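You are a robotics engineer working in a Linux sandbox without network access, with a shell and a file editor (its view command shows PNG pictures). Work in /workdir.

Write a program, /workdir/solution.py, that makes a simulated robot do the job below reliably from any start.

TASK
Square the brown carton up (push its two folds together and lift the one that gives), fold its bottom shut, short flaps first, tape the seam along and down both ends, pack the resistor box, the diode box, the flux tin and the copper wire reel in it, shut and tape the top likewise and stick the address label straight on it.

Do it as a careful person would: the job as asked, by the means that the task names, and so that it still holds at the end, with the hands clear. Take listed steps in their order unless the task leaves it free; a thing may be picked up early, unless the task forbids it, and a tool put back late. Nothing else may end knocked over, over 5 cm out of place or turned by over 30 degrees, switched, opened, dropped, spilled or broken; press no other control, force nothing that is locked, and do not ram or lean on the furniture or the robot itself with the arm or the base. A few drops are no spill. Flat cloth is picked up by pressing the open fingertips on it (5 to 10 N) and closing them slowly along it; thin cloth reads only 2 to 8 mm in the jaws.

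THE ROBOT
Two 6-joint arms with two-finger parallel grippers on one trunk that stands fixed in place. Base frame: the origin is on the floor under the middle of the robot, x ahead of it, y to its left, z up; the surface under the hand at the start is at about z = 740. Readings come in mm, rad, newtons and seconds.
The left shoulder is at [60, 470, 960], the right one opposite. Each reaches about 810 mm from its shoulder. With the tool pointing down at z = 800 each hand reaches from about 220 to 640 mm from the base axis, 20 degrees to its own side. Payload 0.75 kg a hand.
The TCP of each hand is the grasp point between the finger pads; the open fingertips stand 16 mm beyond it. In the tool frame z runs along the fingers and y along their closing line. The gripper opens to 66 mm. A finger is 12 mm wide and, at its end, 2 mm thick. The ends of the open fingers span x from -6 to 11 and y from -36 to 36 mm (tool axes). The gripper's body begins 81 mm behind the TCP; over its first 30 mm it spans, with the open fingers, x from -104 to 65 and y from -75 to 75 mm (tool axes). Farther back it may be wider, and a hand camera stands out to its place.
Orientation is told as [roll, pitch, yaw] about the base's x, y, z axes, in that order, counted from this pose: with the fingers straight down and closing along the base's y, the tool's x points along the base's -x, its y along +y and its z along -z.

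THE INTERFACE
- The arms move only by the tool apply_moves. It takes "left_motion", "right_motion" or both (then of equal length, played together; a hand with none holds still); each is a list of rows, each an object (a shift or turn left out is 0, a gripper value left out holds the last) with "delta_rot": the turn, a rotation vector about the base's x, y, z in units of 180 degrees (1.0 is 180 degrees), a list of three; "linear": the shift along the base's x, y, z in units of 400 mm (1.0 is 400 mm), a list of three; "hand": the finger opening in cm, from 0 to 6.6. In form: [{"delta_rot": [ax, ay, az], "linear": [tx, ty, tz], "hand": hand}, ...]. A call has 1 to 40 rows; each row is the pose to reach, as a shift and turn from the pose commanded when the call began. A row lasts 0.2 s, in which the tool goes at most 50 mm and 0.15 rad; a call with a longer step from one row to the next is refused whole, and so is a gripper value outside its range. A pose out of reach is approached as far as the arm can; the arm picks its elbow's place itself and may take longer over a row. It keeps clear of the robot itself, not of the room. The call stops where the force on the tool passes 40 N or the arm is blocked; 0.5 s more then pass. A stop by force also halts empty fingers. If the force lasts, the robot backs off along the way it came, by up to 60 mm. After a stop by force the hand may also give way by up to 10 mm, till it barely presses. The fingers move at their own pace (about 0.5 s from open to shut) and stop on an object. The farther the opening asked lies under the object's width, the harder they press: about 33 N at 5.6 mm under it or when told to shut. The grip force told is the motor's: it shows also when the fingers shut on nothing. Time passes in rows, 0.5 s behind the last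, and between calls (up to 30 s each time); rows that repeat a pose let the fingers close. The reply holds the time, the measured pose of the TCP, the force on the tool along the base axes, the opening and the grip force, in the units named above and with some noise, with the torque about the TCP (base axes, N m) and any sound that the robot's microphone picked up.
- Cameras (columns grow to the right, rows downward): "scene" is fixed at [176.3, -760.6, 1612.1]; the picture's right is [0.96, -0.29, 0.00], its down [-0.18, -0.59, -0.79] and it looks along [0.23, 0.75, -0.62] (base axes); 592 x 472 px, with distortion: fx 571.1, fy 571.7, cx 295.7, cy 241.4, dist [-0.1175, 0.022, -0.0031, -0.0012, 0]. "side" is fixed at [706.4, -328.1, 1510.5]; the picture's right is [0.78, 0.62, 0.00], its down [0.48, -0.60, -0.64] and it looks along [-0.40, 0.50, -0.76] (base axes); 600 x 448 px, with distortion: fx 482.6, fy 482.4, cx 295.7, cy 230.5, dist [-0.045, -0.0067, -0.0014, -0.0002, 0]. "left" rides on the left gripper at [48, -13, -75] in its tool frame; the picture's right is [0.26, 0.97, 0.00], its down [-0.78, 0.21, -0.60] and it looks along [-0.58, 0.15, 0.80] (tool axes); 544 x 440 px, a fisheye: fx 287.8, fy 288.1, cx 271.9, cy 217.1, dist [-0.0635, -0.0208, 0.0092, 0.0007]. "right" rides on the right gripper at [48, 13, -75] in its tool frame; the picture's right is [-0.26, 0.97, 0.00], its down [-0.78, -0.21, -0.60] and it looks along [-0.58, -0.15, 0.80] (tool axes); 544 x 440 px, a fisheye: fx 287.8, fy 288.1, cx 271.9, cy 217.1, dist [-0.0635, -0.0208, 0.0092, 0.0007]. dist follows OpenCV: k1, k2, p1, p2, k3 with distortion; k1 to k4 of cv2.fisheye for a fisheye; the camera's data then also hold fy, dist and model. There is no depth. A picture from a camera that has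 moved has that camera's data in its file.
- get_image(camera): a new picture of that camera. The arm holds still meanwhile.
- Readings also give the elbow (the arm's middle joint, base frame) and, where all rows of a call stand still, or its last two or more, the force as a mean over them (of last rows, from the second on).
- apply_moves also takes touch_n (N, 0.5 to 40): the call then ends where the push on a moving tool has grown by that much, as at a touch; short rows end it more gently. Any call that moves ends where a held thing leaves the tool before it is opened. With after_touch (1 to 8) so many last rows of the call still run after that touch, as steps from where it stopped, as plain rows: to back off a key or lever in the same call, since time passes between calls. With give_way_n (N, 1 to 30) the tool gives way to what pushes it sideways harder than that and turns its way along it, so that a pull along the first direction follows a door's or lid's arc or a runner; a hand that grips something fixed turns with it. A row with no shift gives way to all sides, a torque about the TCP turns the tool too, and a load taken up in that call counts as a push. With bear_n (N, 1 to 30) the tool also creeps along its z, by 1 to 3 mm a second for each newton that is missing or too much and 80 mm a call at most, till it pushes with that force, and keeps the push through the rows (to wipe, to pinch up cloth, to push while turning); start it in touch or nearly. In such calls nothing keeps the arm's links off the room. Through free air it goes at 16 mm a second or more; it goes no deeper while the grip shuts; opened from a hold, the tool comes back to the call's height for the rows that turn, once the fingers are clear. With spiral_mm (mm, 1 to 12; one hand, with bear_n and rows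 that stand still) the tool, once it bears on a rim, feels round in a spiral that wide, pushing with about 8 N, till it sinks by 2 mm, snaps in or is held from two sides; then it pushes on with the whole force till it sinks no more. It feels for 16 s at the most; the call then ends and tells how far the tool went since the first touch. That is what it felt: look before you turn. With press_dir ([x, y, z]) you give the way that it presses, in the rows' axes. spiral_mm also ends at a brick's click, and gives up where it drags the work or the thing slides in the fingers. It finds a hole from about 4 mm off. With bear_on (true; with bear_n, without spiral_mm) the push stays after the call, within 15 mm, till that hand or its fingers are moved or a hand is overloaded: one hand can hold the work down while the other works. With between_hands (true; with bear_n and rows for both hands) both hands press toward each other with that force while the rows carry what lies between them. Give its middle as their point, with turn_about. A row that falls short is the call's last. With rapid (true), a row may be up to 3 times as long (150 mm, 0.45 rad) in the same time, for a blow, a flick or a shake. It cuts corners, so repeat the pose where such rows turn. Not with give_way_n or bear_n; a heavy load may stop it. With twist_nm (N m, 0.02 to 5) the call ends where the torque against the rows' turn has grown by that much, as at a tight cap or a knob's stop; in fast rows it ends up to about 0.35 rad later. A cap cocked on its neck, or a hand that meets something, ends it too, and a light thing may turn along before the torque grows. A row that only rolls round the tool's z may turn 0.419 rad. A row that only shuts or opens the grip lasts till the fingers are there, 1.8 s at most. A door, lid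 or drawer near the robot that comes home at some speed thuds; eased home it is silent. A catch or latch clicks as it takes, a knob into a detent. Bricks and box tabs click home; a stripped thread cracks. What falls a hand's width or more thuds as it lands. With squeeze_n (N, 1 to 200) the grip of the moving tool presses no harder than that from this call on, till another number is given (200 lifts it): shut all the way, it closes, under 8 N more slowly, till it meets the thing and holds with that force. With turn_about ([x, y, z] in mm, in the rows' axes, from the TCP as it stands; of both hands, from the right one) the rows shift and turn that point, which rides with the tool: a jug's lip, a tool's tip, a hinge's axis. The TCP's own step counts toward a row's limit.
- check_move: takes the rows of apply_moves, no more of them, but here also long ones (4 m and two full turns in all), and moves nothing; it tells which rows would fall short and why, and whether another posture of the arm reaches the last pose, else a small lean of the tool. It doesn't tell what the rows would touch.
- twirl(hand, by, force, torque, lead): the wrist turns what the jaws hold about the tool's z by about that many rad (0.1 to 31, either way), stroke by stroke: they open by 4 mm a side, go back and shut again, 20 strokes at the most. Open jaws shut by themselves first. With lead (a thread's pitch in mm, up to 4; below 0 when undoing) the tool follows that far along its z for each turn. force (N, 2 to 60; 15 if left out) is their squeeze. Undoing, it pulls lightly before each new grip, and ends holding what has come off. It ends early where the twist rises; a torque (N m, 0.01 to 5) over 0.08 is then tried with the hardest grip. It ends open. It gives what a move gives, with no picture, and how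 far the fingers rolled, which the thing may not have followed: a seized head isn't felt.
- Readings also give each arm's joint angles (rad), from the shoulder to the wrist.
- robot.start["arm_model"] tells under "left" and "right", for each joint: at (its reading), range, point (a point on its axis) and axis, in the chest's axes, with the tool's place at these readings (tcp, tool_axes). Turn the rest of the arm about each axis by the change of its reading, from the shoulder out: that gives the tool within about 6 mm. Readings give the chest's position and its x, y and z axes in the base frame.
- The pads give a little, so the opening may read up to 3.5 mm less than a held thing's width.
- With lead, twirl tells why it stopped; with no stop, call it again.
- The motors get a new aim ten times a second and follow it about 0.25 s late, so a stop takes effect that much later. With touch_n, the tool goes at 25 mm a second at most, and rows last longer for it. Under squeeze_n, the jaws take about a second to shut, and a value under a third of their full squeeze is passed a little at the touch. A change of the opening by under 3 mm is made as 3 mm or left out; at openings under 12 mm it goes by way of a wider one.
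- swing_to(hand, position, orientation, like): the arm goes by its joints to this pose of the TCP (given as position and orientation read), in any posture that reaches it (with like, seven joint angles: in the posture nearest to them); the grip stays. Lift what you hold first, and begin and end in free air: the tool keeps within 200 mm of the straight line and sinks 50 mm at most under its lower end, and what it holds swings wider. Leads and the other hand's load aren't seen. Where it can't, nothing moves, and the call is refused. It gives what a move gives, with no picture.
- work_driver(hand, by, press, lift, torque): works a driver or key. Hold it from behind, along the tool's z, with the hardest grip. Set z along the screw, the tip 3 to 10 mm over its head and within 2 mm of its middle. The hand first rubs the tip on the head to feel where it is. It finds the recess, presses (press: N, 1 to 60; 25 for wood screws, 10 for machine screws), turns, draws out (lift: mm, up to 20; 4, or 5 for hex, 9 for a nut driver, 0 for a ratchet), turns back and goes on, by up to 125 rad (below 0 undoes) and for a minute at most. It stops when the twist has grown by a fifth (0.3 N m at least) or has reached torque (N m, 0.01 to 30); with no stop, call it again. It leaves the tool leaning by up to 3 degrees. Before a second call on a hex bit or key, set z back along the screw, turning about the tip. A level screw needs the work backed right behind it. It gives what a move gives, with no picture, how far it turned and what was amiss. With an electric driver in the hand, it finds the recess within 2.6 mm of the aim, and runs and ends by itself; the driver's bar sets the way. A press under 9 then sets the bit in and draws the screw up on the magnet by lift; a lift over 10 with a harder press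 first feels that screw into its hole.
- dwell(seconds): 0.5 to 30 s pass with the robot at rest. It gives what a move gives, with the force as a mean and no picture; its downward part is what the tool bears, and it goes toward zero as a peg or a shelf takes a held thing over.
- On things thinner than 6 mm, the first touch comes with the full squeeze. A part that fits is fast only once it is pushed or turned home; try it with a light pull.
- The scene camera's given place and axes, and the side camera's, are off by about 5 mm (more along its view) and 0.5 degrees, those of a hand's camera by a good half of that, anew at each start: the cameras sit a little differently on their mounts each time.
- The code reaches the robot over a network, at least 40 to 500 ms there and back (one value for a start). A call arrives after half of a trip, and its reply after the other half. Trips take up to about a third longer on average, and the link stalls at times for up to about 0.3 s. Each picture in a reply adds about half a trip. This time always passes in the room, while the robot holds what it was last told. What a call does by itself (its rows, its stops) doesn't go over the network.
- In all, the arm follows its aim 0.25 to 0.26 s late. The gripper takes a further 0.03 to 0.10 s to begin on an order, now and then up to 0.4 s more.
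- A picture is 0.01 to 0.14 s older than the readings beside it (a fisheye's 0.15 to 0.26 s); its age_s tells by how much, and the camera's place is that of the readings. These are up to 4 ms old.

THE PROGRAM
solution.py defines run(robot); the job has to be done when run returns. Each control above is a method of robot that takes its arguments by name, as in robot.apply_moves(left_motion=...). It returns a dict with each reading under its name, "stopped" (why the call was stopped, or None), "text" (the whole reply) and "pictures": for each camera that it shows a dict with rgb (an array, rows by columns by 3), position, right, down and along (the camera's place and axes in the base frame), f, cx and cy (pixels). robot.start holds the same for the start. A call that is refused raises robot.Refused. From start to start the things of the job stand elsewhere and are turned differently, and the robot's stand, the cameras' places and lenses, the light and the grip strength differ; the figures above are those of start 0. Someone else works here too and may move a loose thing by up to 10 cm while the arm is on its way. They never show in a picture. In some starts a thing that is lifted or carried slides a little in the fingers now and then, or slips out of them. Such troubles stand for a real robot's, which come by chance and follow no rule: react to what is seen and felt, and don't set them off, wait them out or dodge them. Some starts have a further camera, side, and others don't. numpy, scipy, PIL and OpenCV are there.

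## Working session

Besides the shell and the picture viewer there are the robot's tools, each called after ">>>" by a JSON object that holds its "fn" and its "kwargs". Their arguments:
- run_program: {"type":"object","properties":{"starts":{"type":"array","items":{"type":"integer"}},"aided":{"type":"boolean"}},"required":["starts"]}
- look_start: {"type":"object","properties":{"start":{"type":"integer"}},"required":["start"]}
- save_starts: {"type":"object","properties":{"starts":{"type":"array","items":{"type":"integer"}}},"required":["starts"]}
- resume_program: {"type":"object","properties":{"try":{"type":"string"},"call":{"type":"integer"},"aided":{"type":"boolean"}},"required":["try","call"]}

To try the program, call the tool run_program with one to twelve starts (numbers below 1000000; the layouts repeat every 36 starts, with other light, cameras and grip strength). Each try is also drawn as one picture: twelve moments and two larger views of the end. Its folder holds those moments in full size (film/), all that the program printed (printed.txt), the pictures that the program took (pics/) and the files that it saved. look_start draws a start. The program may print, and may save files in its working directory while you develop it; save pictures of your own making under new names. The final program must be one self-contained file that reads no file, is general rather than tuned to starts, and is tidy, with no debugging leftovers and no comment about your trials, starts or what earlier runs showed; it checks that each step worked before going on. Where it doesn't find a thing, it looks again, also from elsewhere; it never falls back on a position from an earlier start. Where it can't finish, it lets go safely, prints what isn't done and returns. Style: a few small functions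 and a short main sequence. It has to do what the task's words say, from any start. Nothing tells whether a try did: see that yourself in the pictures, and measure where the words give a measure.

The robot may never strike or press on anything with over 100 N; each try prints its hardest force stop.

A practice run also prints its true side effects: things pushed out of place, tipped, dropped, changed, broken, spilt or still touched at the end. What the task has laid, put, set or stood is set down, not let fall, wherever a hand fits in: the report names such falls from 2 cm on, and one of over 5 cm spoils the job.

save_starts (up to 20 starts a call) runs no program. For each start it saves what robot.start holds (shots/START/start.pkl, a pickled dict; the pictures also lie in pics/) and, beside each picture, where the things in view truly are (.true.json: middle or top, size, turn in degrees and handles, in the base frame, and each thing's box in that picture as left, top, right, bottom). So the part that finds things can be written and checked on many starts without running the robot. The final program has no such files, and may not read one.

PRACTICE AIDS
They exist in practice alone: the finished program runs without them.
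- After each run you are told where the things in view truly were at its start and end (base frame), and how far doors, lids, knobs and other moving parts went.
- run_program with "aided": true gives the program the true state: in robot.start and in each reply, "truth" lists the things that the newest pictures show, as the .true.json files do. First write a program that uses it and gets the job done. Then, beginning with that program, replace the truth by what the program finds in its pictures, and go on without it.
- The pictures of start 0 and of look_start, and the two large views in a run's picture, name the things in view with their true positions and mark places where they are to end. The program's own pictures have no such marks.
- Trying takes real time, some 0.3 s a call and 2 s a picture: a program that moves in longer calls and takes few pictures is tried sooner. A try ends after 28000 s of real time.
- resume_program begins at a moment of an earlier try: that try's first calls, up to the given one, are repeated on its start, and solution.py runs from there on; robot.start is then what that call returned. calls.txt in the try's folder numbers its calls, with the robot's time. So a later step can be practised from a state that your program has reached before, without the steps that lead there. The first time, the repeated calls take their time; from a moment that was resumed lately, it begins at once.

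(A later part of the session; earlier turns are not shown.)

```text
truly, at the start (base frame, mm): resistor box middle [359.0, 74.0, 755.0], turned -103.0 degrees; brown carton inside top [445.0, 395.0, 818.0], turned -90.0 degrees; diode box middle [467.0, 33.0, 754.0], turned -85.0 degrees; flux tin middle [447.0, -55.0, 753.0], turned 159.0 degrees; copper wire reel middle [333.0, -67.0, 756.0], turned -12.0 degrees; address label middle [558.0, 74.0, 815.0], turned -93.0 degrees; brown carton left bottom flap middle [405.0, 430.0, 748.0], turned to 0.0 degrees (shut 90.0, open 0.0); brown carton front bottom flap middle [401.0, 395.0, 742.0], turned to 0.0 degrees (shut 90.0, open 0.0); brown carton left wall middle [490.0, 430.0, 748.0], turned to 2.0 degrees (shut 90.0, open 0.0); brown carton back bottom flap middle [401.0, 245.0, 751.0], turned to 0.0 degrees (shut 90.0, open 0.0); brown carton right bottom flap middle [405.0, 210.0, 744.0], turned to -0.0 degrees (shut 90.0, open 0.0); brown carton back wall middle [490.0, 245.0, 751.0], turned to 178.0 degrees (shut 90.0, open 0.0); brown carton left top flap middle [575.0, 430.0, 748.0], turned to 0.0 degrees (shut 90.0, open 0.0); brown carton right wall middle [490.0, 210.0, 744.0], turned to 2.0 degrees (shut 90.0, open 0.0); brown carton front top flap middle [579.0, 395.0, 742.0], turned to 0.0 degrees (shut 90.0, open 0.0); red tape gun middle [491.0, 591.0, 769.0], turned 1.0 degrees
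truly, at the end (base frame, mm): brown carton middle [333.0, 260.0, 886.0], turned 36.0 degrees; resistor box middle [360.0, -2.0, 755.0], turned -1.0 degrees; diode box middle [441.0, 13.0, 754.0], turned 179.0 degrees; flux tin middle [447.0, -55.0, 753.0], turned 159.0 degrees; copper wire reel middle [333.0, -67.0, 756.0], turned -12.0 degrees; address label middle [558.0, 74.0, 815.0], turned -94.0 degrees; brown carton front bottom flap middle [281.0, 332.0, 886.0], turned to -0.5 degrees (shut 90.0, open 0.0); brown carton left bottom flap middle [214.0, 279.0, 813.0], turned to 1.3 degrees (shut 90.0, open 0.0); green banana plug middle [348.0, -175.0, 746.0], turned 90.0 degrees; red banana plug middle [410.0, -177.0, 746.0], turned 90.0 degrees; black banana plug middle [379.0, -142.0, 746.0], turned 90.0 degrees; brown carton right bottom flap middle [395.0, 410.0, 815.0], turned to -0.9 degrees (shut 90.0, open 0.0); brown carton left wall middle [263.0, 210.0, 813.0], turned to 69.5 degrees (shut 90.0, open 0.0); blue banana plug middle [441.0, -139.0, 746.0], turned 90.0 degrees; yellow banana plug middle [472.0, -173.0, 746.0], turned 90.0 degrees; brown carton back bottom flap middle [324.0, 362.0, 748.0], turned to 9.0 degrees (shut 90.0, open 0.0)
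truly, parts that move: brown carton left bottom flap turns from 90 (shut) to 0 (open) degrees: 0 at the start, 0 to 1.3 on the way, 1.3 at the end; brown carton front bottom flap turns from 90 (shut) to 0 (open) degrees: 0 at the start, -0.5 to 0.2 on the way, -0.5 at the end; brown carton left wall turns from 90 (shut) to 0 (open) degrees: 2 at the start, 2 to 135 on the way, 69.5 at the end; brown carton back bottom flap turns from 90 (shut) to 0 (open) degrees: 0 at the start, -7.8 to 22.6 on the way, 9 at the end; brown carton right bottom flap turns from 90 (shut) to 0 (open) degrees: -0 at the start, -5.3 to 0.1 on the way, -0.9 at the end; brown carton back wall turns from 90 (shut) to 0 (open) degrees: 178 at the start, 45 to 178 on the way, 110.5 at the end; brown carton left top flap turns from 90 (shut) to 0 (open) degrees: 0 at the start, 0 to 0 on the way, 0 at the end; brown carton right wall turns from 90 (shut) to 0 (open) degrees: 2 at the start, 2 to 135 on the way, 69.5 at the end
228 stand the carton on its top flaps: the carton is not to be seen
252 stand the carton on its top flaps: the carton is not to be seen
277 stand the carton on its top flaps: a pose was out of reach
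282 while letting go: a pose was out of reach
287 while letting go: a pose was out of reach
287 Not done: stand the carton on its top flaps stage 3

start 25: the program ran to its end; ended at 1686 s after 804 calls; force stops 0; side effects: none; picture: runs/096_start25/film.png
truly, at the start (base frame, mm): resistor box middle [315.0, 19.0, 755.0], turned -76.0 degrees; brown carton inside top [373.0, 317.0, 818.0], turned -59.0 degrees; diode box middle [421.0, 21.0, 754.0], turned 30.0 degrees; flux tin middle [412.0, -70.0, 753.0], turned -144.0 degrees; copper wire reel middle [297.0, -85.0, 756.0], turned 110.0 degrees; address label middle [561.0, 2.0, 815.0], turned -98.0 degrees; brown carton left wall middle [393.0, 371.0, 748.0], turned to 2.0 degrees (shut 90.0, open 0.0); brown carton left top flap middle [465.0, 415.0, 748.0], turned to 0.0 degrees (shut 90.0, open 0.0); red tape gun middle [462.0, 549.0, 769.0], turned -3.0 degrees; brown carton left bottom flap middle [320.0, 326.0, 748.0], turned to 0.0 degrees (shut 90.0, open 0.0); brown carton front top flap middle [487.0, 387.0, 742.0], turned to 0.0 degrees (shut 90.0, open 0.0); brown carton back bottom flap middle [413.0, 166.0, 751.0], turned to 0.0 degrees (shut 90.0, open 0.0); brown carton right bottom flap middle [435.0, 138.0, 744.0], turned to -0.0 degrees (shut 90.0, open 0.0); black banana plug middle [329.0, -192.0, 746.0], turned 90.0 degrees; brown carton front bottom flap middle [335.0, 294.0, 742.0], turned to 0.0 degrees (shut 90.0, open 0.0); blue banana plug middle [391.0, -189.0, 746.0], turned 90.0 degrees
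truly, at the end (base frame, mm): brown carton middle [422.0, 122.0, 792.0], turned -146.0 degrees; address label middle [397.0, 154.0, 845.0], turned -55.0 degrees; green banana plug middle [298.0, -225.0, 746.0], turned 90.0 degrees; red banana plug middle [360.0, -227.0, 746.0], turned 90.0 degrees; black banana plug middle [329.0, -192.0, 746.0], turned 90.0 degrees; blue banana plug middle [391.0, -189.0, 746.0], turned 90.0 degrees; brown carton back top flap middle [353.0, 215.0, 843.0], turned to 90.2 degrees (shut 90.0, open 0.0); yellow banana plug middle [422.0, -223.0, 746.0], turned 90.0 degrees; brown carton left top flap middle [440.0, 224.0, 833.0], turned to 98.5 degrees (shut 90.0, open 0.0); brown carton back wall middle [332.0, 246.0, 792.0], turned to 92.6 degrees (shut 90.0, open 0.0); brown carton left wall middle [470.0, 247.0, 792.0], turned to 87.4 degrees (shut 90.0, open 0.0); brown carton front top flap middle [401.0, 154.0, 843.0], turned to 90.6 degrees (shut 90.0, open 0.0); red tape gun middle [465.0, 544.0, 769.0], turned -2.0 degrees; brown carton right top flap middle [315.0, 144.0, 833.0], turned to 99.4 degrees (shut 90.0, open 0.0); brown carton right wall middle [284.0, 122.0, 792.0], turned to 87.4 degrees (shut 90.0, open 0.0); wiring chart middle [687.0, -390.0, 894.0], turned -90.0 degrees
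truly, parts that move: brown carton left wall turns from 90 (shut) to 0 (open) degrees: 2 at the start, 2 to 135 on the way, 87.4 at the end; brown carton left top flap turns from 90 (shut) to 0 (open) degrees: 0 at the start, -6.4 to 164.8 on the way, 98.5 at the end; brown carton left bottom flap turns from 90 (shut) to 0 (open) degrees: 0 at the start, 0 to 170.2 on the way, 89.7 at the end; brown carton front top flap turns from 90 (shut) to 0 (open) degrees: 0 at the start, -96.6 to 90.6 on the way, 90.6 at the end; brown carton back bottom flap turns from 90 (shut) to 0 (open) degrees: 0 at the start, -8.2 to 90.6 on the way, 90 at the end; brown carton right bottom flap turns from 90 (shut) to 0 (open) degrees: -0 at the start, -0 to 166.3 on the way, 89.7 at the end; brown carton front bottom flap turns from 90 (shut) to 0 (open) degrees: 0 at the start, -1.5 to 90.6 on the way, 90 at the end; brown carton right wall turns from 90 (shut) to 0 (open) degrees: 2 at the start, 2 to 135 on the way, 87.4 at the end
96 move the resistor box out of the way: a finger has come down on it
365 rips [2, 4, 1, 1, 2, 5, 1, 1, 2]
390 bare []
747 rips [3, 1, 1, 2, 4, 2, 3, 1]
772 bare []
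804 DONE t1685

start 26: the program ran to its end; ended at 1688 s after 821 calls; force stops 0; side effects: none; picture: runs/096_start26/film.png
truly, at the start (base frame, mm): resistor box middle [296.0, 47.0, 755.0], turned -65.0 degrees; brown carton inside top [386.0, 372.0, 818.0], turned -86.0 degrees; diode box middle [401.0, 43.0, 754.0], turned 1.0 degrees; flux tin middle [446.0, -40.0, 753.0], turned 83.0 degrees; copper wire reel middle [353.0, -50.0, 756.0], turned 106.0 degrees; address label middle [530.0, -24.0, 815.0], turned -89.0 degrees; black banana plug middle [329.0, -142.0, 746.0], turned 90.0 degrees; blue banana plug middle [391.0, -139.0, 746.0], turned 90.0 degrees; brown carton left bottom flap middle [344.0, 405.0, 748.0], turned to 0.0 degrees (shut 90.0, open 0.0); brown carton front bottom flap middle [342.0, 369.0, 742.0], turned to 0.0 degrees (shut 90.0, open 0.0); red banana plug middle [360.0, -177.0, 746.0], turned 90.0 degrees; green banana plug middle [298.0, -175.0, 746.0], turned 90.0 degrees; brown carton left wall middle [428.0, 410.0, 748.0], turned to 2.0 degrees (shut 90.0, open 0.0); label feeder middle [556.0, -23.0, 777.0], turned -89.0 degrees; yellow banana plug middle [422.0, -173.0, 746.0], turned 90.0 degrees; brown carton right bottom flap middle [359.0, 185.0, 744.0], turned to -0.0 degrees (shut 90.0, open 0.0)
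truly, at the end (base frame, mm): brown carton middle [428.0, 118.0, 792.0], turned -146.0 degrees; address label middle [401.0, 151.0, 845.0], turned -55.0 degrees; green banana plug middle [298.0, -175.0, 746.0], turned 90.0 degrees; red banana plug middle [360.0, -177.0, 746.0], turned 90.0 degrees; brown carton back top flap middle [359.0, 211.0, 843.0], turned to 90.2 degrees (shut 90.0, open 0.0); black banana plug middle [329.0, -142.0, 746.0], turned 90.0 degrees; yellow banana plug middle [422.0, -173.0, 746.0], turned 90.0 degrees; brown carton left top flap middle [445.0, 220.0, 834.0], turned to 97.9 degrees (shut 90.0, open 0.0); brown carton back wall middle [337.0, 242.0, 792.0], turned to 92.6 degrees (shut 90.0, open 0.0); blue banana plug middle [391.0, -139.0, 746.0], turned 90.0 degrees; brown carton front top flap middle [407.0, 150.0, 843.0], turned to 90.5 degrees (shut 90.0, open 0.0); brown carton left wall middle [476.0, 243.0, 792.0], turned to 87.4 degrees (shut 90.0, open 0.0); brown carton right top flap middle [320.0, 140.0, 833.0], turned to 99.0 degrees (shut 90.0, open 0.0); red tape gun middle [460.0, 580.0, 769.0], turned 2.0 degrees; brown carton right wall middle [290.0, 118.0, 792.0], turned to 87.4 degrees (shut 90.0, open 0.0); wiring chart middle [687.0, -340.0, 894.0], turned -90.0 degrees
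truly, parts that move: brown carton left bottom flap turns from 90 (shut) to 0 (open) degrees: 0 at the start, 0 to 170.6 on the way, 89.7 at the end; brown carton front bottom flap turns from 90 (shut) to 0 (open) degrees: 0 at the start, -1.6 to 90.6 on the way, 90 at the end; brown carton left wall turns from 90 (shut) to 0 (open) degrees: 2 at the start, 2 to 135 on the way, 87.4 at the end; brown carton right bottom flap turns from 90 (shut) to 0 (open) degrees: -0 at the start, -0 to 172 on the way, 89.7 at the end; brown carton back bottom flap turns from 90 (shut) to 0 (open) degrees: 0 at the start, -7.3 to 90.7 on the way, 90 at the end; brown carton back wall turns from 90 (shut) to 0 (open) degrees: 178 at the start, 45 to 178 on the way, 92.6 at the end; brown carton back top flap turns from 90 (shut) to 0 (open) degrees: 0 at the start, -98.8 to 90.6 on the way, 90.2 at the end; brown carton right wall turns from 90 (shut) to 0 (open) degrees: 2 at the start, 2 to 135 on the way, 87.4 at the end
361 rips [4, 1, 1, 4, 1, 1, 2]
386 bare []
757 rips [3, 1, 2, 1, 4, 2, 3]
784 bare []
821 DONE t1688

start 27: the program ran to its end; ended at 1759 s after 804 calls; force stops 0; side effects: none; picture: runs/096_start27/film.png
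truly, at the start (base frame, mm): resistor box middle [334.0, 86.0, 755.0], turned -73.0 degrees; brown carton inside top [495.0, 320.0, 818.0], turned -85.0 degrees; diode box middle [425.0, 27.0, 754.0], turned -120.0 degrees; flux tin middle [442.0, -86.0, 753.0], turned 62.0 degrees; copper wire reel middle [322.0, -113.0, 756.0], turned -93.0 degrees; address label middle [555.0, -63.0, 815.0], turned -88.0 degrees; brown carton left bottom flap middle [452.0, 352.0, 748.0], turned to 0.0 degrees (shut 90.0, open 0.0); brown carton front bottom flap middle [451.0, 316.0, 742.0], turned to 0.0 degrees (shut 90.0, open 0.0); brown carton left wall middle [537.0, 360.0, 748.0], turned to 2.0 degrees (shut 90.0, open 0.0); brown carton back bottom flap middle [465.0, 167.0, 751.0], turned to 0.0 degrees (shut 90.0, open 0.0); red tape gun middle [436.0, 543.0, 769.0], turned -3.0 degrees; black banana plug middle [329.0, -191.0, 746.0], turned 90.0 degrees; brown carton right bottom flap middle [472.0, 132.0, 744.0], turned to -0.0 degrees (shut 90.0, open 0.0); blue banana plug middle [391.0, -188.0, 746.0], turned 90.0 degrees; brown carton back wall middle [554.0, 175.0, 751.0], turned to 178.0 degrees (shut 90.0, open 0.0); green banana plug middle [298.0, -224.0, 746.0], turned 90.0 degrees
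truly, at the end (base frame, mm): brown carton middle [428.0, 119.0, 792.0], turned -146.0 degrees; address label middle [402.0, 149.0, 845.0], turned -56.0 degrees; green banana plug middle [298.0, -224.0, 746.0], turned 90.0 degrees; red banana plug middle [360.0, -226.0, 746.0], turned 90.0 degrees; black banana plug middle [329.0, -191.0, 746.0], turned 90.0 degrees; blue banana plug middle [391.0, -188.0, 746.0], turned 90.0 degrees; yellow banana plug middle [422.0, -222.0, 746.0], turned 90.0 degrees; brown carton back top flap middle [359.0, 212.0, 843.0], turned to 90.1 degrees (shut 90.0, open 0.0); brown carton left top flap middle [445.0, 221.0, 834.0], turned to 97.1 degrees (shut 90.0, open 0.0); brown carton back wall middle [337.0, 243.0, 792.0], turned to 92.6 degrees (shut 90.0, open 0.0); red tape gun middle [444.0, 543.0, 769.0], turned -9.0 degrees; brown carton left wall middle [476.0, 243.0, 792.0], turned to 87.4 degrees (shut 90.0, open 0.0); brown carton front top flap middle [407.0, 151.0, 843.0], turned to 90.5 degrees (shut 90.0, open 0.0); brown carton right top flap middle [320.0, 142.0, 834.0], turned to 97.8 degrees (shut 90.0, open 0.0); wiring chart middle [688.0, -390.0, 894.0], turned -90.0 degrees; brown carton right wall middle [290.0, 119.0, 792.0], turned to 87.4 degrees (shut 90.0, open 0.0)
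truly, parts that move: brown carton left bottom flap turns from 90 (shut) to 0 (open) degrees: 0 at the start, 0 to 162.1 on the way, 89.7 at the end; brown carton front bottom flap turns from 90 (shut) to 0 (open) degrees: 0 at the start, -1.5 to 90.5 on the way, 90 at the end; brown carton left wall turns from 90 (shut) to 0 (open) degrees: 2 at the start, 2 to 135 on the way, 87.4 at the end; brown carton back bottom flap turns from 90 (shut) to 0 (open) degrees: 0 at the start, -6 to 90.6 on the way, 90 at the end; brown carton right bottom flap turns from 90 (shut) to 0 (open) degrees: -0 at the start, -0 to 165.4 on the way, 89.7 at the end; brown carton back wall turns from 90 (shut) to 0 (open) degrees: 178 at the start, 45 to 178 on the way, 92.6 at the end; brown carton right wall turns from 90 (shut) to 0 (open) degrees: 2 at the start, 2 to 135 on the way, 87.4 at the end; brown carton right top flap turns from 90 (shut) to 0 (open) degrees: -0 at the start, -0 to 163.5 on the way, 97.8 at the end
140 square the carton up: a fingertip slides over its fold
373 rips [3, 1, 2, 5, 2, 2]
397 bare []
747 rips [4, 1, 2, 4, 2, 3, 1]
773 bare []
804 DONE t1758
```

```bash
cd /workdir; cat d.sh; cat off.py; cat src/dev.py
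```

```text
#!/bin/bash
# d.sh RUN START FROM TO [grep -v pattern]
awk -v a=$3 -v b=$4 '$1>=a && $1<=b' /workdir/runs/$1_start$2/dev.txt | sed -E 's/ +\. / /; s/(clear_table|square_up|pack_all|stand_on_top|stand_on_bottom)\///; s/ +$//' | cut -c1-170
# offline helpers: from off import *
import sys,pickle,glob,time,numpy as np
np.set_printoptions(precision=1,suppress=True,linewidth=170)
for f in ('p1_core','p2_camera','p3_find','p3b_fit'): exec(compile(open(f'/workdir/src/{f}.py').read(),f,'exec'))
def log(run): return pickle.load(open(glob.glob(f'/workdir/runs/{run}/log.pkl')[0],'rb'))
def view(r):
    v=View(r['hand'],r['q'],r['picture']).correct(r['offsets'],r['mount']); v.rec=r; return v
def rich(x):
    if isinstance(x,tuple) and len(x)==4 and isinstance(x[0],str): return Place(x[1],x[2],**x[3])
    if isinstance(x,dict): return {k:rich(v) for k,v in x.items()}
    return x
def mont(ims,cols,name='a',scale=1):
    ims=[cv2.resize(np.ascontiguousarray(i),None,fx=scale,fy=scale,interpolation=cv2.INTER_AREA if scale<1 else cv2.INTER_CUBIC) if scale!=1 else i for i in ims]
    while len(ims)%cols: ims.append(0*ims[0])
    cv2.imwrite(f'/workdir/v/{name}.png',np.vstack([np.hstack(ims[i:i+cols]) for i in range(0,len(ims),cols)])[...,::-1])
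def line(im,v,a,b,col=(0,255,0),s=1):
    P=v.pixels(np.linspace(a,b,12)); cv2.polylines(im,[np.int32(((P+.5)*s-.5)*16)],False,col,1,cv2.LINE_AA,4)
def ortho(v,G,z,hx,hy,s=1):
    u,w=np.meshgrid(np.arange(-hx,hx,1/s)+.5/s,np.arange(hy,-hy,-1/s)-.5/s)
    return sample(v.rgb,v.pixels(G.p+np.stack([u,w,0*u+z],-1)@G.R.T)).copy()
import types,os
RUNS=[d.split('/')[-1] for d in sorted(glob.glob('/workdir/runs/0[89]*')+glob.glob('/workdir/runs/1*')) if os.path.exists(d+'/log.pkl') and open(d+'/dev.txt').read(400).count('STAGE 0') and d.split('/')[-1]>='085']
def blinds(L):
    B={}
    for h in HANDS:
        vs=[view(e['views'][0]) for e in L[:20] if e['views'][0]['hand']==h]; b=blind_spots(vs)
        B[h]=b,table_colour(vs,b)
    return B
def prep(e,B):
    vs=[view(r) for r in e['views']]
    for v in vs: prepare(v,*B[v.hand])
    g=types.SimpleNamespace(**rich(e.get('prior',{}))); return g,vs
def sh(x):
    if x is None: return 'None'
    if isinstance(x,tuple): return 'a%.0f %s'%(x[0],x[1])
    return '%s y%.0f '%(x.p.round().astype(int),x.yaw)+' '.join(k[0]+(v[:2] if isinstance(v,str) else '%d'%v) for k,v in x.shape.items() if k not in('size','closed','tilt'))
def draw(im,v,pieces,col,s=1):
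    for P in v.pixels(pieces): cv2.polylines(im,[np.int32(((P+.5)*s-.5)*16)],False,col,1,cv2.LINE_AA,4)
def drawbox(im,v,box,col,s=1):
    pl=carton_plates(box.shape); pc=in_sight(box.local(v.p),strokes(edges_of(pl)),pl); draw(im,v,box.p+pc@box.R.T,col,s)
def big(v,s): return cv2.resize(v.rgb,None,fx=s,fy=s,interpolation=cv2.INTER_CUBIC)


# ================================================================ DEV HARNESS
import pickle, base64, zlib, sys, time
LOG, STATES, CALLS = [], {}, [0]
I = lambda v: ','.join('%d' % round(x) for x in v)
def say(*a):
    with open('dev.txt', 'a') as f: print('%d' % CALLS[0], *a, file=f)
def whence():
    f = sys._getframe(); o = []
    while f:
        n = f.f_code.co_name
        if n in STEPNAMES and n not in o: o.append(n)
        f = f.f_back
    return '/'.join(o[::-1])
_call = Rig.call
def call(self, name, **a):
    CALLS[0] += 1
    _call(self, name, **a)
    t = self.last['text']
    if name != 'get_image' and name != 'dwell':
        extra = ' '.join(l for l in t.split('\n') if 'heard' in l or 'out of reach' in l)
        say('   .', whence(), 't%d' % self.last['t'], *['%s %s e%s F%s w%.0f' % (h[0], I(a_.tip()), I(a_.error()[:3]), I(a_.read('ft_force')), a_.width())
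            for h, a_ in self.arms.items() if h + '_motion' in a or a.get('hand') == h], self.last['stopped'] or '', extra)
Rig.call = call
_photograph = photograph
def photograph(arm):
    v = _photograph(arm); v.truth = {t['name']: t for t in arm.rig.last.get('truth', [])}
    v.record = dict(hand=v.hand, q=v.q, picture=arm.rig.last['pictures'][arm.hand], offsets=arm.offsets, mount=arm.mount, call=CALLS[0], width=arm.width(),
                    other={h: (a.joints() + a.offsets, a.width()) for h, a in arm.rig.arms.items()})
    if 'calibrate' in whence(): LOG.append(dict(kind='cal', views=[v.record]))
    return v
def truths(g, views, enough):
    T = {}
    for v in views: T.update(v.truth)
    for c in ('side', 'scene'):
        if enough(T) or not AIDED[0]: break
        if c in CAMS: g.call('get_image', camera=c); T.update({t['name']: t for t in g.last['truth']})
    return T
def plain(x):
    if isinstance(x, Place): return ('Place', x.p, x.yaw, x.shape)
    if isinstance(x, dict): return {k: plain(v) for k, v in x.items()}
    return x
def rich(x):
    if isinstance(x, tuple) and len(x) == 4 and isinstance(x[0], str): return Place(x[1], x[2], **x[3])
    if isinstance(x, dict): return {k: rich(v) for k, v in x.items()}
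    return x
def show(x):
    if x is None: return 'None'
    if isinstance(x, Place): return '%s y%.0f ' % (I(x.p), x.yaw) + ' '.join(k[0] + (v if isinstance(v, str) else '%d' % v) for k, v in x.shape.items() if k != 'size')
    if isinstance(x, tuple): return 'a%.0f %s' % (x[0], I(x[1]))
    return str(x)
WALLS = ('front', 'back', 'left', 'right')
def wall_centres(T):
    ax = [-vec(*T[k]['axis']) for k in ('brown carton left wall', 'brown carton right wall', 'brown carton back wall') if k in T]
    if not ax: return None, {}
    a = ax[0] / norm(ax[0]); C = {}
    for w in WALLS:
        t = T.get('brown carton' if w == 'front' else f'brown carton {w} wall')
        if t: C[w] = vec(*t['centre']); continue
        for end, s in (('top', 1), ('bottom', -1)):
            t = T.get(f'brown carton {w} {end} flap')
            if t: C[w] = vec(*t['pivot']) - s * a * (51 if w in ('front', 'back') else 47)
    return a, C
def true_carton(g, views):
    def enough(T):
        a, C = wall_centres(T)
        return len(C) == 4 and (sum('top flap' in k for k in T) == 4 or sum('bottom flap' in k for k in T) == 4)
    T = truths(g, views, enough); a, C = wall_centres(T)
    if len(C) < 3: return None, T
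    for w, o, p, q in (('front', 'back', 'left', 'right'), ('back', 'front', 'left', 'right'), ('left', 'right', 'front', 'back'), ('right', 'left', 'front', 'back')):
        if w not in C: C[w] = C[p] + C[q] - C[o]
    c = sum(C.values()) / 4; u = C['left'] - C['right']; u /= norm(u)
    lie = 'standing' if abs(a[2]) > .7 else 'on end' if abs(u[2]) > .7 else 'lying'
    d = u if lie == 'standing' else a; yaw = np.degrees(np.arctan2(d[1], d[0])); ref = 25 if lie == 'standing' else 0
    yaw = (yaw - ref + 90) % 180 - 90 + ref; F = turn(Z, yaw) @ LIES[lie]; up = 'top' if a @ F[:, 2] > 0 else 'bottom'; low = 'bottom' if up == 'top' else 'top'
    loc = {w: (C[w] - c) @ F for w in WALLS}; names = {}
    names['near'], names['far'] = sorted(('left', 'right'), key=lambda w: loc[w][0]); names['right'], names['left'] = sorted(('front', 'back'), key=lambda w: loc[w][1])
    w = loc[names['left']] - loc[names['right']]; th = next(180 - T[k]['now'] if 'back' in k else T[k]['now'] for k in ('brown carton right wall', 'brown carton left wall', 'brown carton back wall') if k in T)
    shear = th if (w[0] > 0) == (th < 90) else 180 - th
    prior = g.carton.shape if g.carton else {}
    flaps = {k: T.get(f'brown carton {w} {up} flap', {'now': prior.get(k, 0)})['now'] for k, w in names.items()}
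    tilt = np.degrees(np.arccos(min(1, abs((a if lie == 'standing' else u if lie == 'on end' else np.cross(a, u))[2]))))
    return carton_at(c, yaw, lie=lie, shear=shear, closed=up == 'top', **flaps, tilt=tilt), T
def true_good(g, name, views):
    T = truths(g, views, lambda T: name in T); t = T.get(name)
    return t and Place(t['centre'], t['yaw'], size=GOODS[name]), T
def true_label(g, views):
    T = truths(g, views, lambda T: 'address label' in T); t = T.get('address label')
    return t and Place(t['centre'], t['yaw'] + 90), T
def true_gun(g, views):
    T = truths(g, views, lambda T: 'red tape gun' in T); t = T.get('red tape gun')
    return Place(t['centre'], t['yaw']) if t else g.gun, T
def true_grip(g, view):
    T = truths(g, [view], lambda T: 'red tape gun' in T); t = T.get('red tape gun'); p, R = g.left.pose()
    if not t: return None, T
    c, h = (vec(*t['centre']) - p) @ R, (vec(*t['handles'][0]) - p) @ R; d = c - h
    a = np.degrees(np.arctan2(d[2], -d[0])); b = np.degrees(np.arcsin(d[1] / norm(d)) - np.arctan2(17, 93))
    return (a, c + gun_axes(a) @ turn(Z, b) @ (142.5, -51.5, 0)), T
def wrap(kind):
    real, true = globals().get('fit_' + kind), globals()['true_' + kind]
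    def fit(g, *a):
        views = a[-1] if isinstance(a[-1], list) else [a[-1]]; prior = plain(dict(seen=g.seen, carton=g.carton, known=g.known, gun=g.gun, grip=g.grip, label=g.label))
        t0 = time.process_time(); got = real(g, *a) if kind in REAL else None; dt = time.process_time() - t0
        t, T = true(g, *a) if AIDED[0] else (None, {})
        LOG.append(dict(kind=kind, args=a[:-1], views=[v.record for v in views], prior=prior, true=plain(t), T=T, got=plain(got), where=whence(), call=CALLS[0]))
        say(whence(), kind, *a[:-1], 'TRUE', show(t), *(['GOT', show(got), 'q' + I(100 * np.array(QUALITY)), '%.1fs' % dt] if kind in REAL else []))
        return got if kind in REAL else t
    globals()['fit_' + kind] = fit
true_packed, true_stuck = true_good, true_label
for kind in ('carton', 'good', 'label', 'gun', 'grip', 'packed', 'stuck'): wrap(kind)
_print = print
def print(*a, file=None, **k):
    if file is None: say('PRINT', *a); _print(CALLS[0], *a, **k)
    else: _print(*a, file=file, **k)
AIDED, CAMS, FAILS = [True], ['scene'], []
def state(g):
    return dict(g={k: plain(getattr(g, k)) for k in vars(g) if k not in ('robot', 'last', 'arms', 'left', 'right', 'survey', 'taken')}, cams=CAMS,
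                arms={h: {k: v for k, v in vars(a).items() if k != 'rig'} for h, a in g.arms.items()}, call=CALLS[0], t=g.last['t'])
_roll_tape = roll_tape
def roll_tape(g, box):
    n = CALLS[0]; _roll_tape(g, box); print('rips', [l.count('rip') for l in open('dev.txt') if ' . ' in l and 'roll_tape' in l and int(l.split()[0]) > n and 'rip' in l])
_go = Arm.go
def trace(g, want):
    T = truths(g, [], lambda T: 'red tape gun' in T and len(wall_centres(T)[1]) == 4); t = T.get('red tape gun'); a, C = wall_centres(T)
    if not t or len(C) < 4: return say('TRACE none')
    c = sum(C.values()) / 4; u = C['left'] - C['right']; yaw = (np.degrees(np.arctan2(u[1], u[0])) + 65) % 180 - 65; top = Place(c + 55 * Z, yaw)
    d = vec(*t['centre']) - t['handles'][0]; d /= norm(d); y = g.left.pose()[1][:, 1]; z = np.cross(d, y); z /= norm(z); z *= np.sign(z @ g.left.pose()[1] @ gun_axes(g.grip[0])[:, 2])
    G = np.c_[d, np.cross(z, d), z] @ turn(Z, -10.4); r = top.local(t['centre'] + G @ ROLLER); A = top.R.T @ G
    say('TRACE want', I(want), 'roller', I(r), 'axis x%.0f z%.0f' % (np.degrees(A[0, 2]), np.degrees(A[2, 2])), 'lean %.0f' % np.degrees(np.arctan2(-A[0, 0], -A[2, 0])), 'box', I(c[:2]), '%.1f' % yaw, 'gy%d t%d' % (t['yaw'], t['tilt']),
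        'flaps', I([T[k]['now'] for k in T if ('front' in k or 'back' in k) and 'flap' in k and T[k]['centre'][2] > c[2]]), g.sounds.replace('heard:', ''))
def go(self, *poses, **k):
    f = sys._getframe(1); _go(self, *poses, **k)
    if TRACE and f.f_code.co_name == 'roll': s = self.rig.sounds; trace(self.rig, f.f_locals['points'][-1]); self.rig.sounds = s
Arm.go = go
_tape_seen = tape_seen
def tape_seen(box, views):
    r = _tape_seen(box, views); LOG.append(dict(kind='tape', views=[v.record for v in views], true=plain(box), where=whence(), call=CALLS[0])); return r
_untaped = untaped
def untaped(g):
    r = _untaped(g); print('bare', r); return r if 'tape' in REAL else []
def run(robot):
    g = Rig(robot); AIDED[0] = 'truth' in robot.start; first = 0
    try:
        if RESUME:
            S = min(pickle.loads(zlib.decompress(base64.b64decode(RESUME))), key=lambda S: sum(norm(d['q'] - d['offsets'] - g.arms[h].joints()) for h, d in S['arms'].items()) + abs(S.get('t', g.last['t']) - g.last['t']) / 100); first = S['stage']; CALLS[0] = S['call']; CAMS[:] = S['cams']
            vars(g).update(rich(S['g']))
            for h, d in S['arms'].items(): vars(g.arms[h]).update(d)
        else:
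            CAMS[:] = list(robot.start['pictures'])
            for arm in g.arms.values(): arm.anchor()
        for k, stage in enumerate(STAGES):
            if k < first: continue
            STATES[k] = dict(state(g), stage=k); STATES[k] = pickle.loads(pickle.dumps(STATES[k])); say('STAGE', k, stage, 't%d' % g.last['t'])
            if k == STOP: break
            eval(stage)
        else: g.travel({}); print('DONE t%d' % g.last['t'])
    except (Setback, Unfinished) as what:
        print('Not done:', what, 'stage', k)
        if not QUIT: withdraw(g)
    finally:
        pickle.dump(STATES, open('states.pkl', 'wb')); pickle.dump(LOG, open('log.pkl', 'wb'))
SHUT = ['fold_shorts(g)', 'fold_longs(g)', 'tape(g)']
STAGES = (['calibrate(g)', 'clear_table(g)', 'square_up(g)', 'stand_on_top(g)', 'push_shorts_singly(g)'] + SHUT + ['tip_over(g)', 'stand_on_bottom(g)', 'pack_all(g)'] + SHUT + ['stick_label(g)'])
_withdraw = withdraw
def withdraw(g):
    FAILS.append(1)
    if len(FAILS) == QUIT: raise Unfinished('QUIT')
    _withdraw(g)
```

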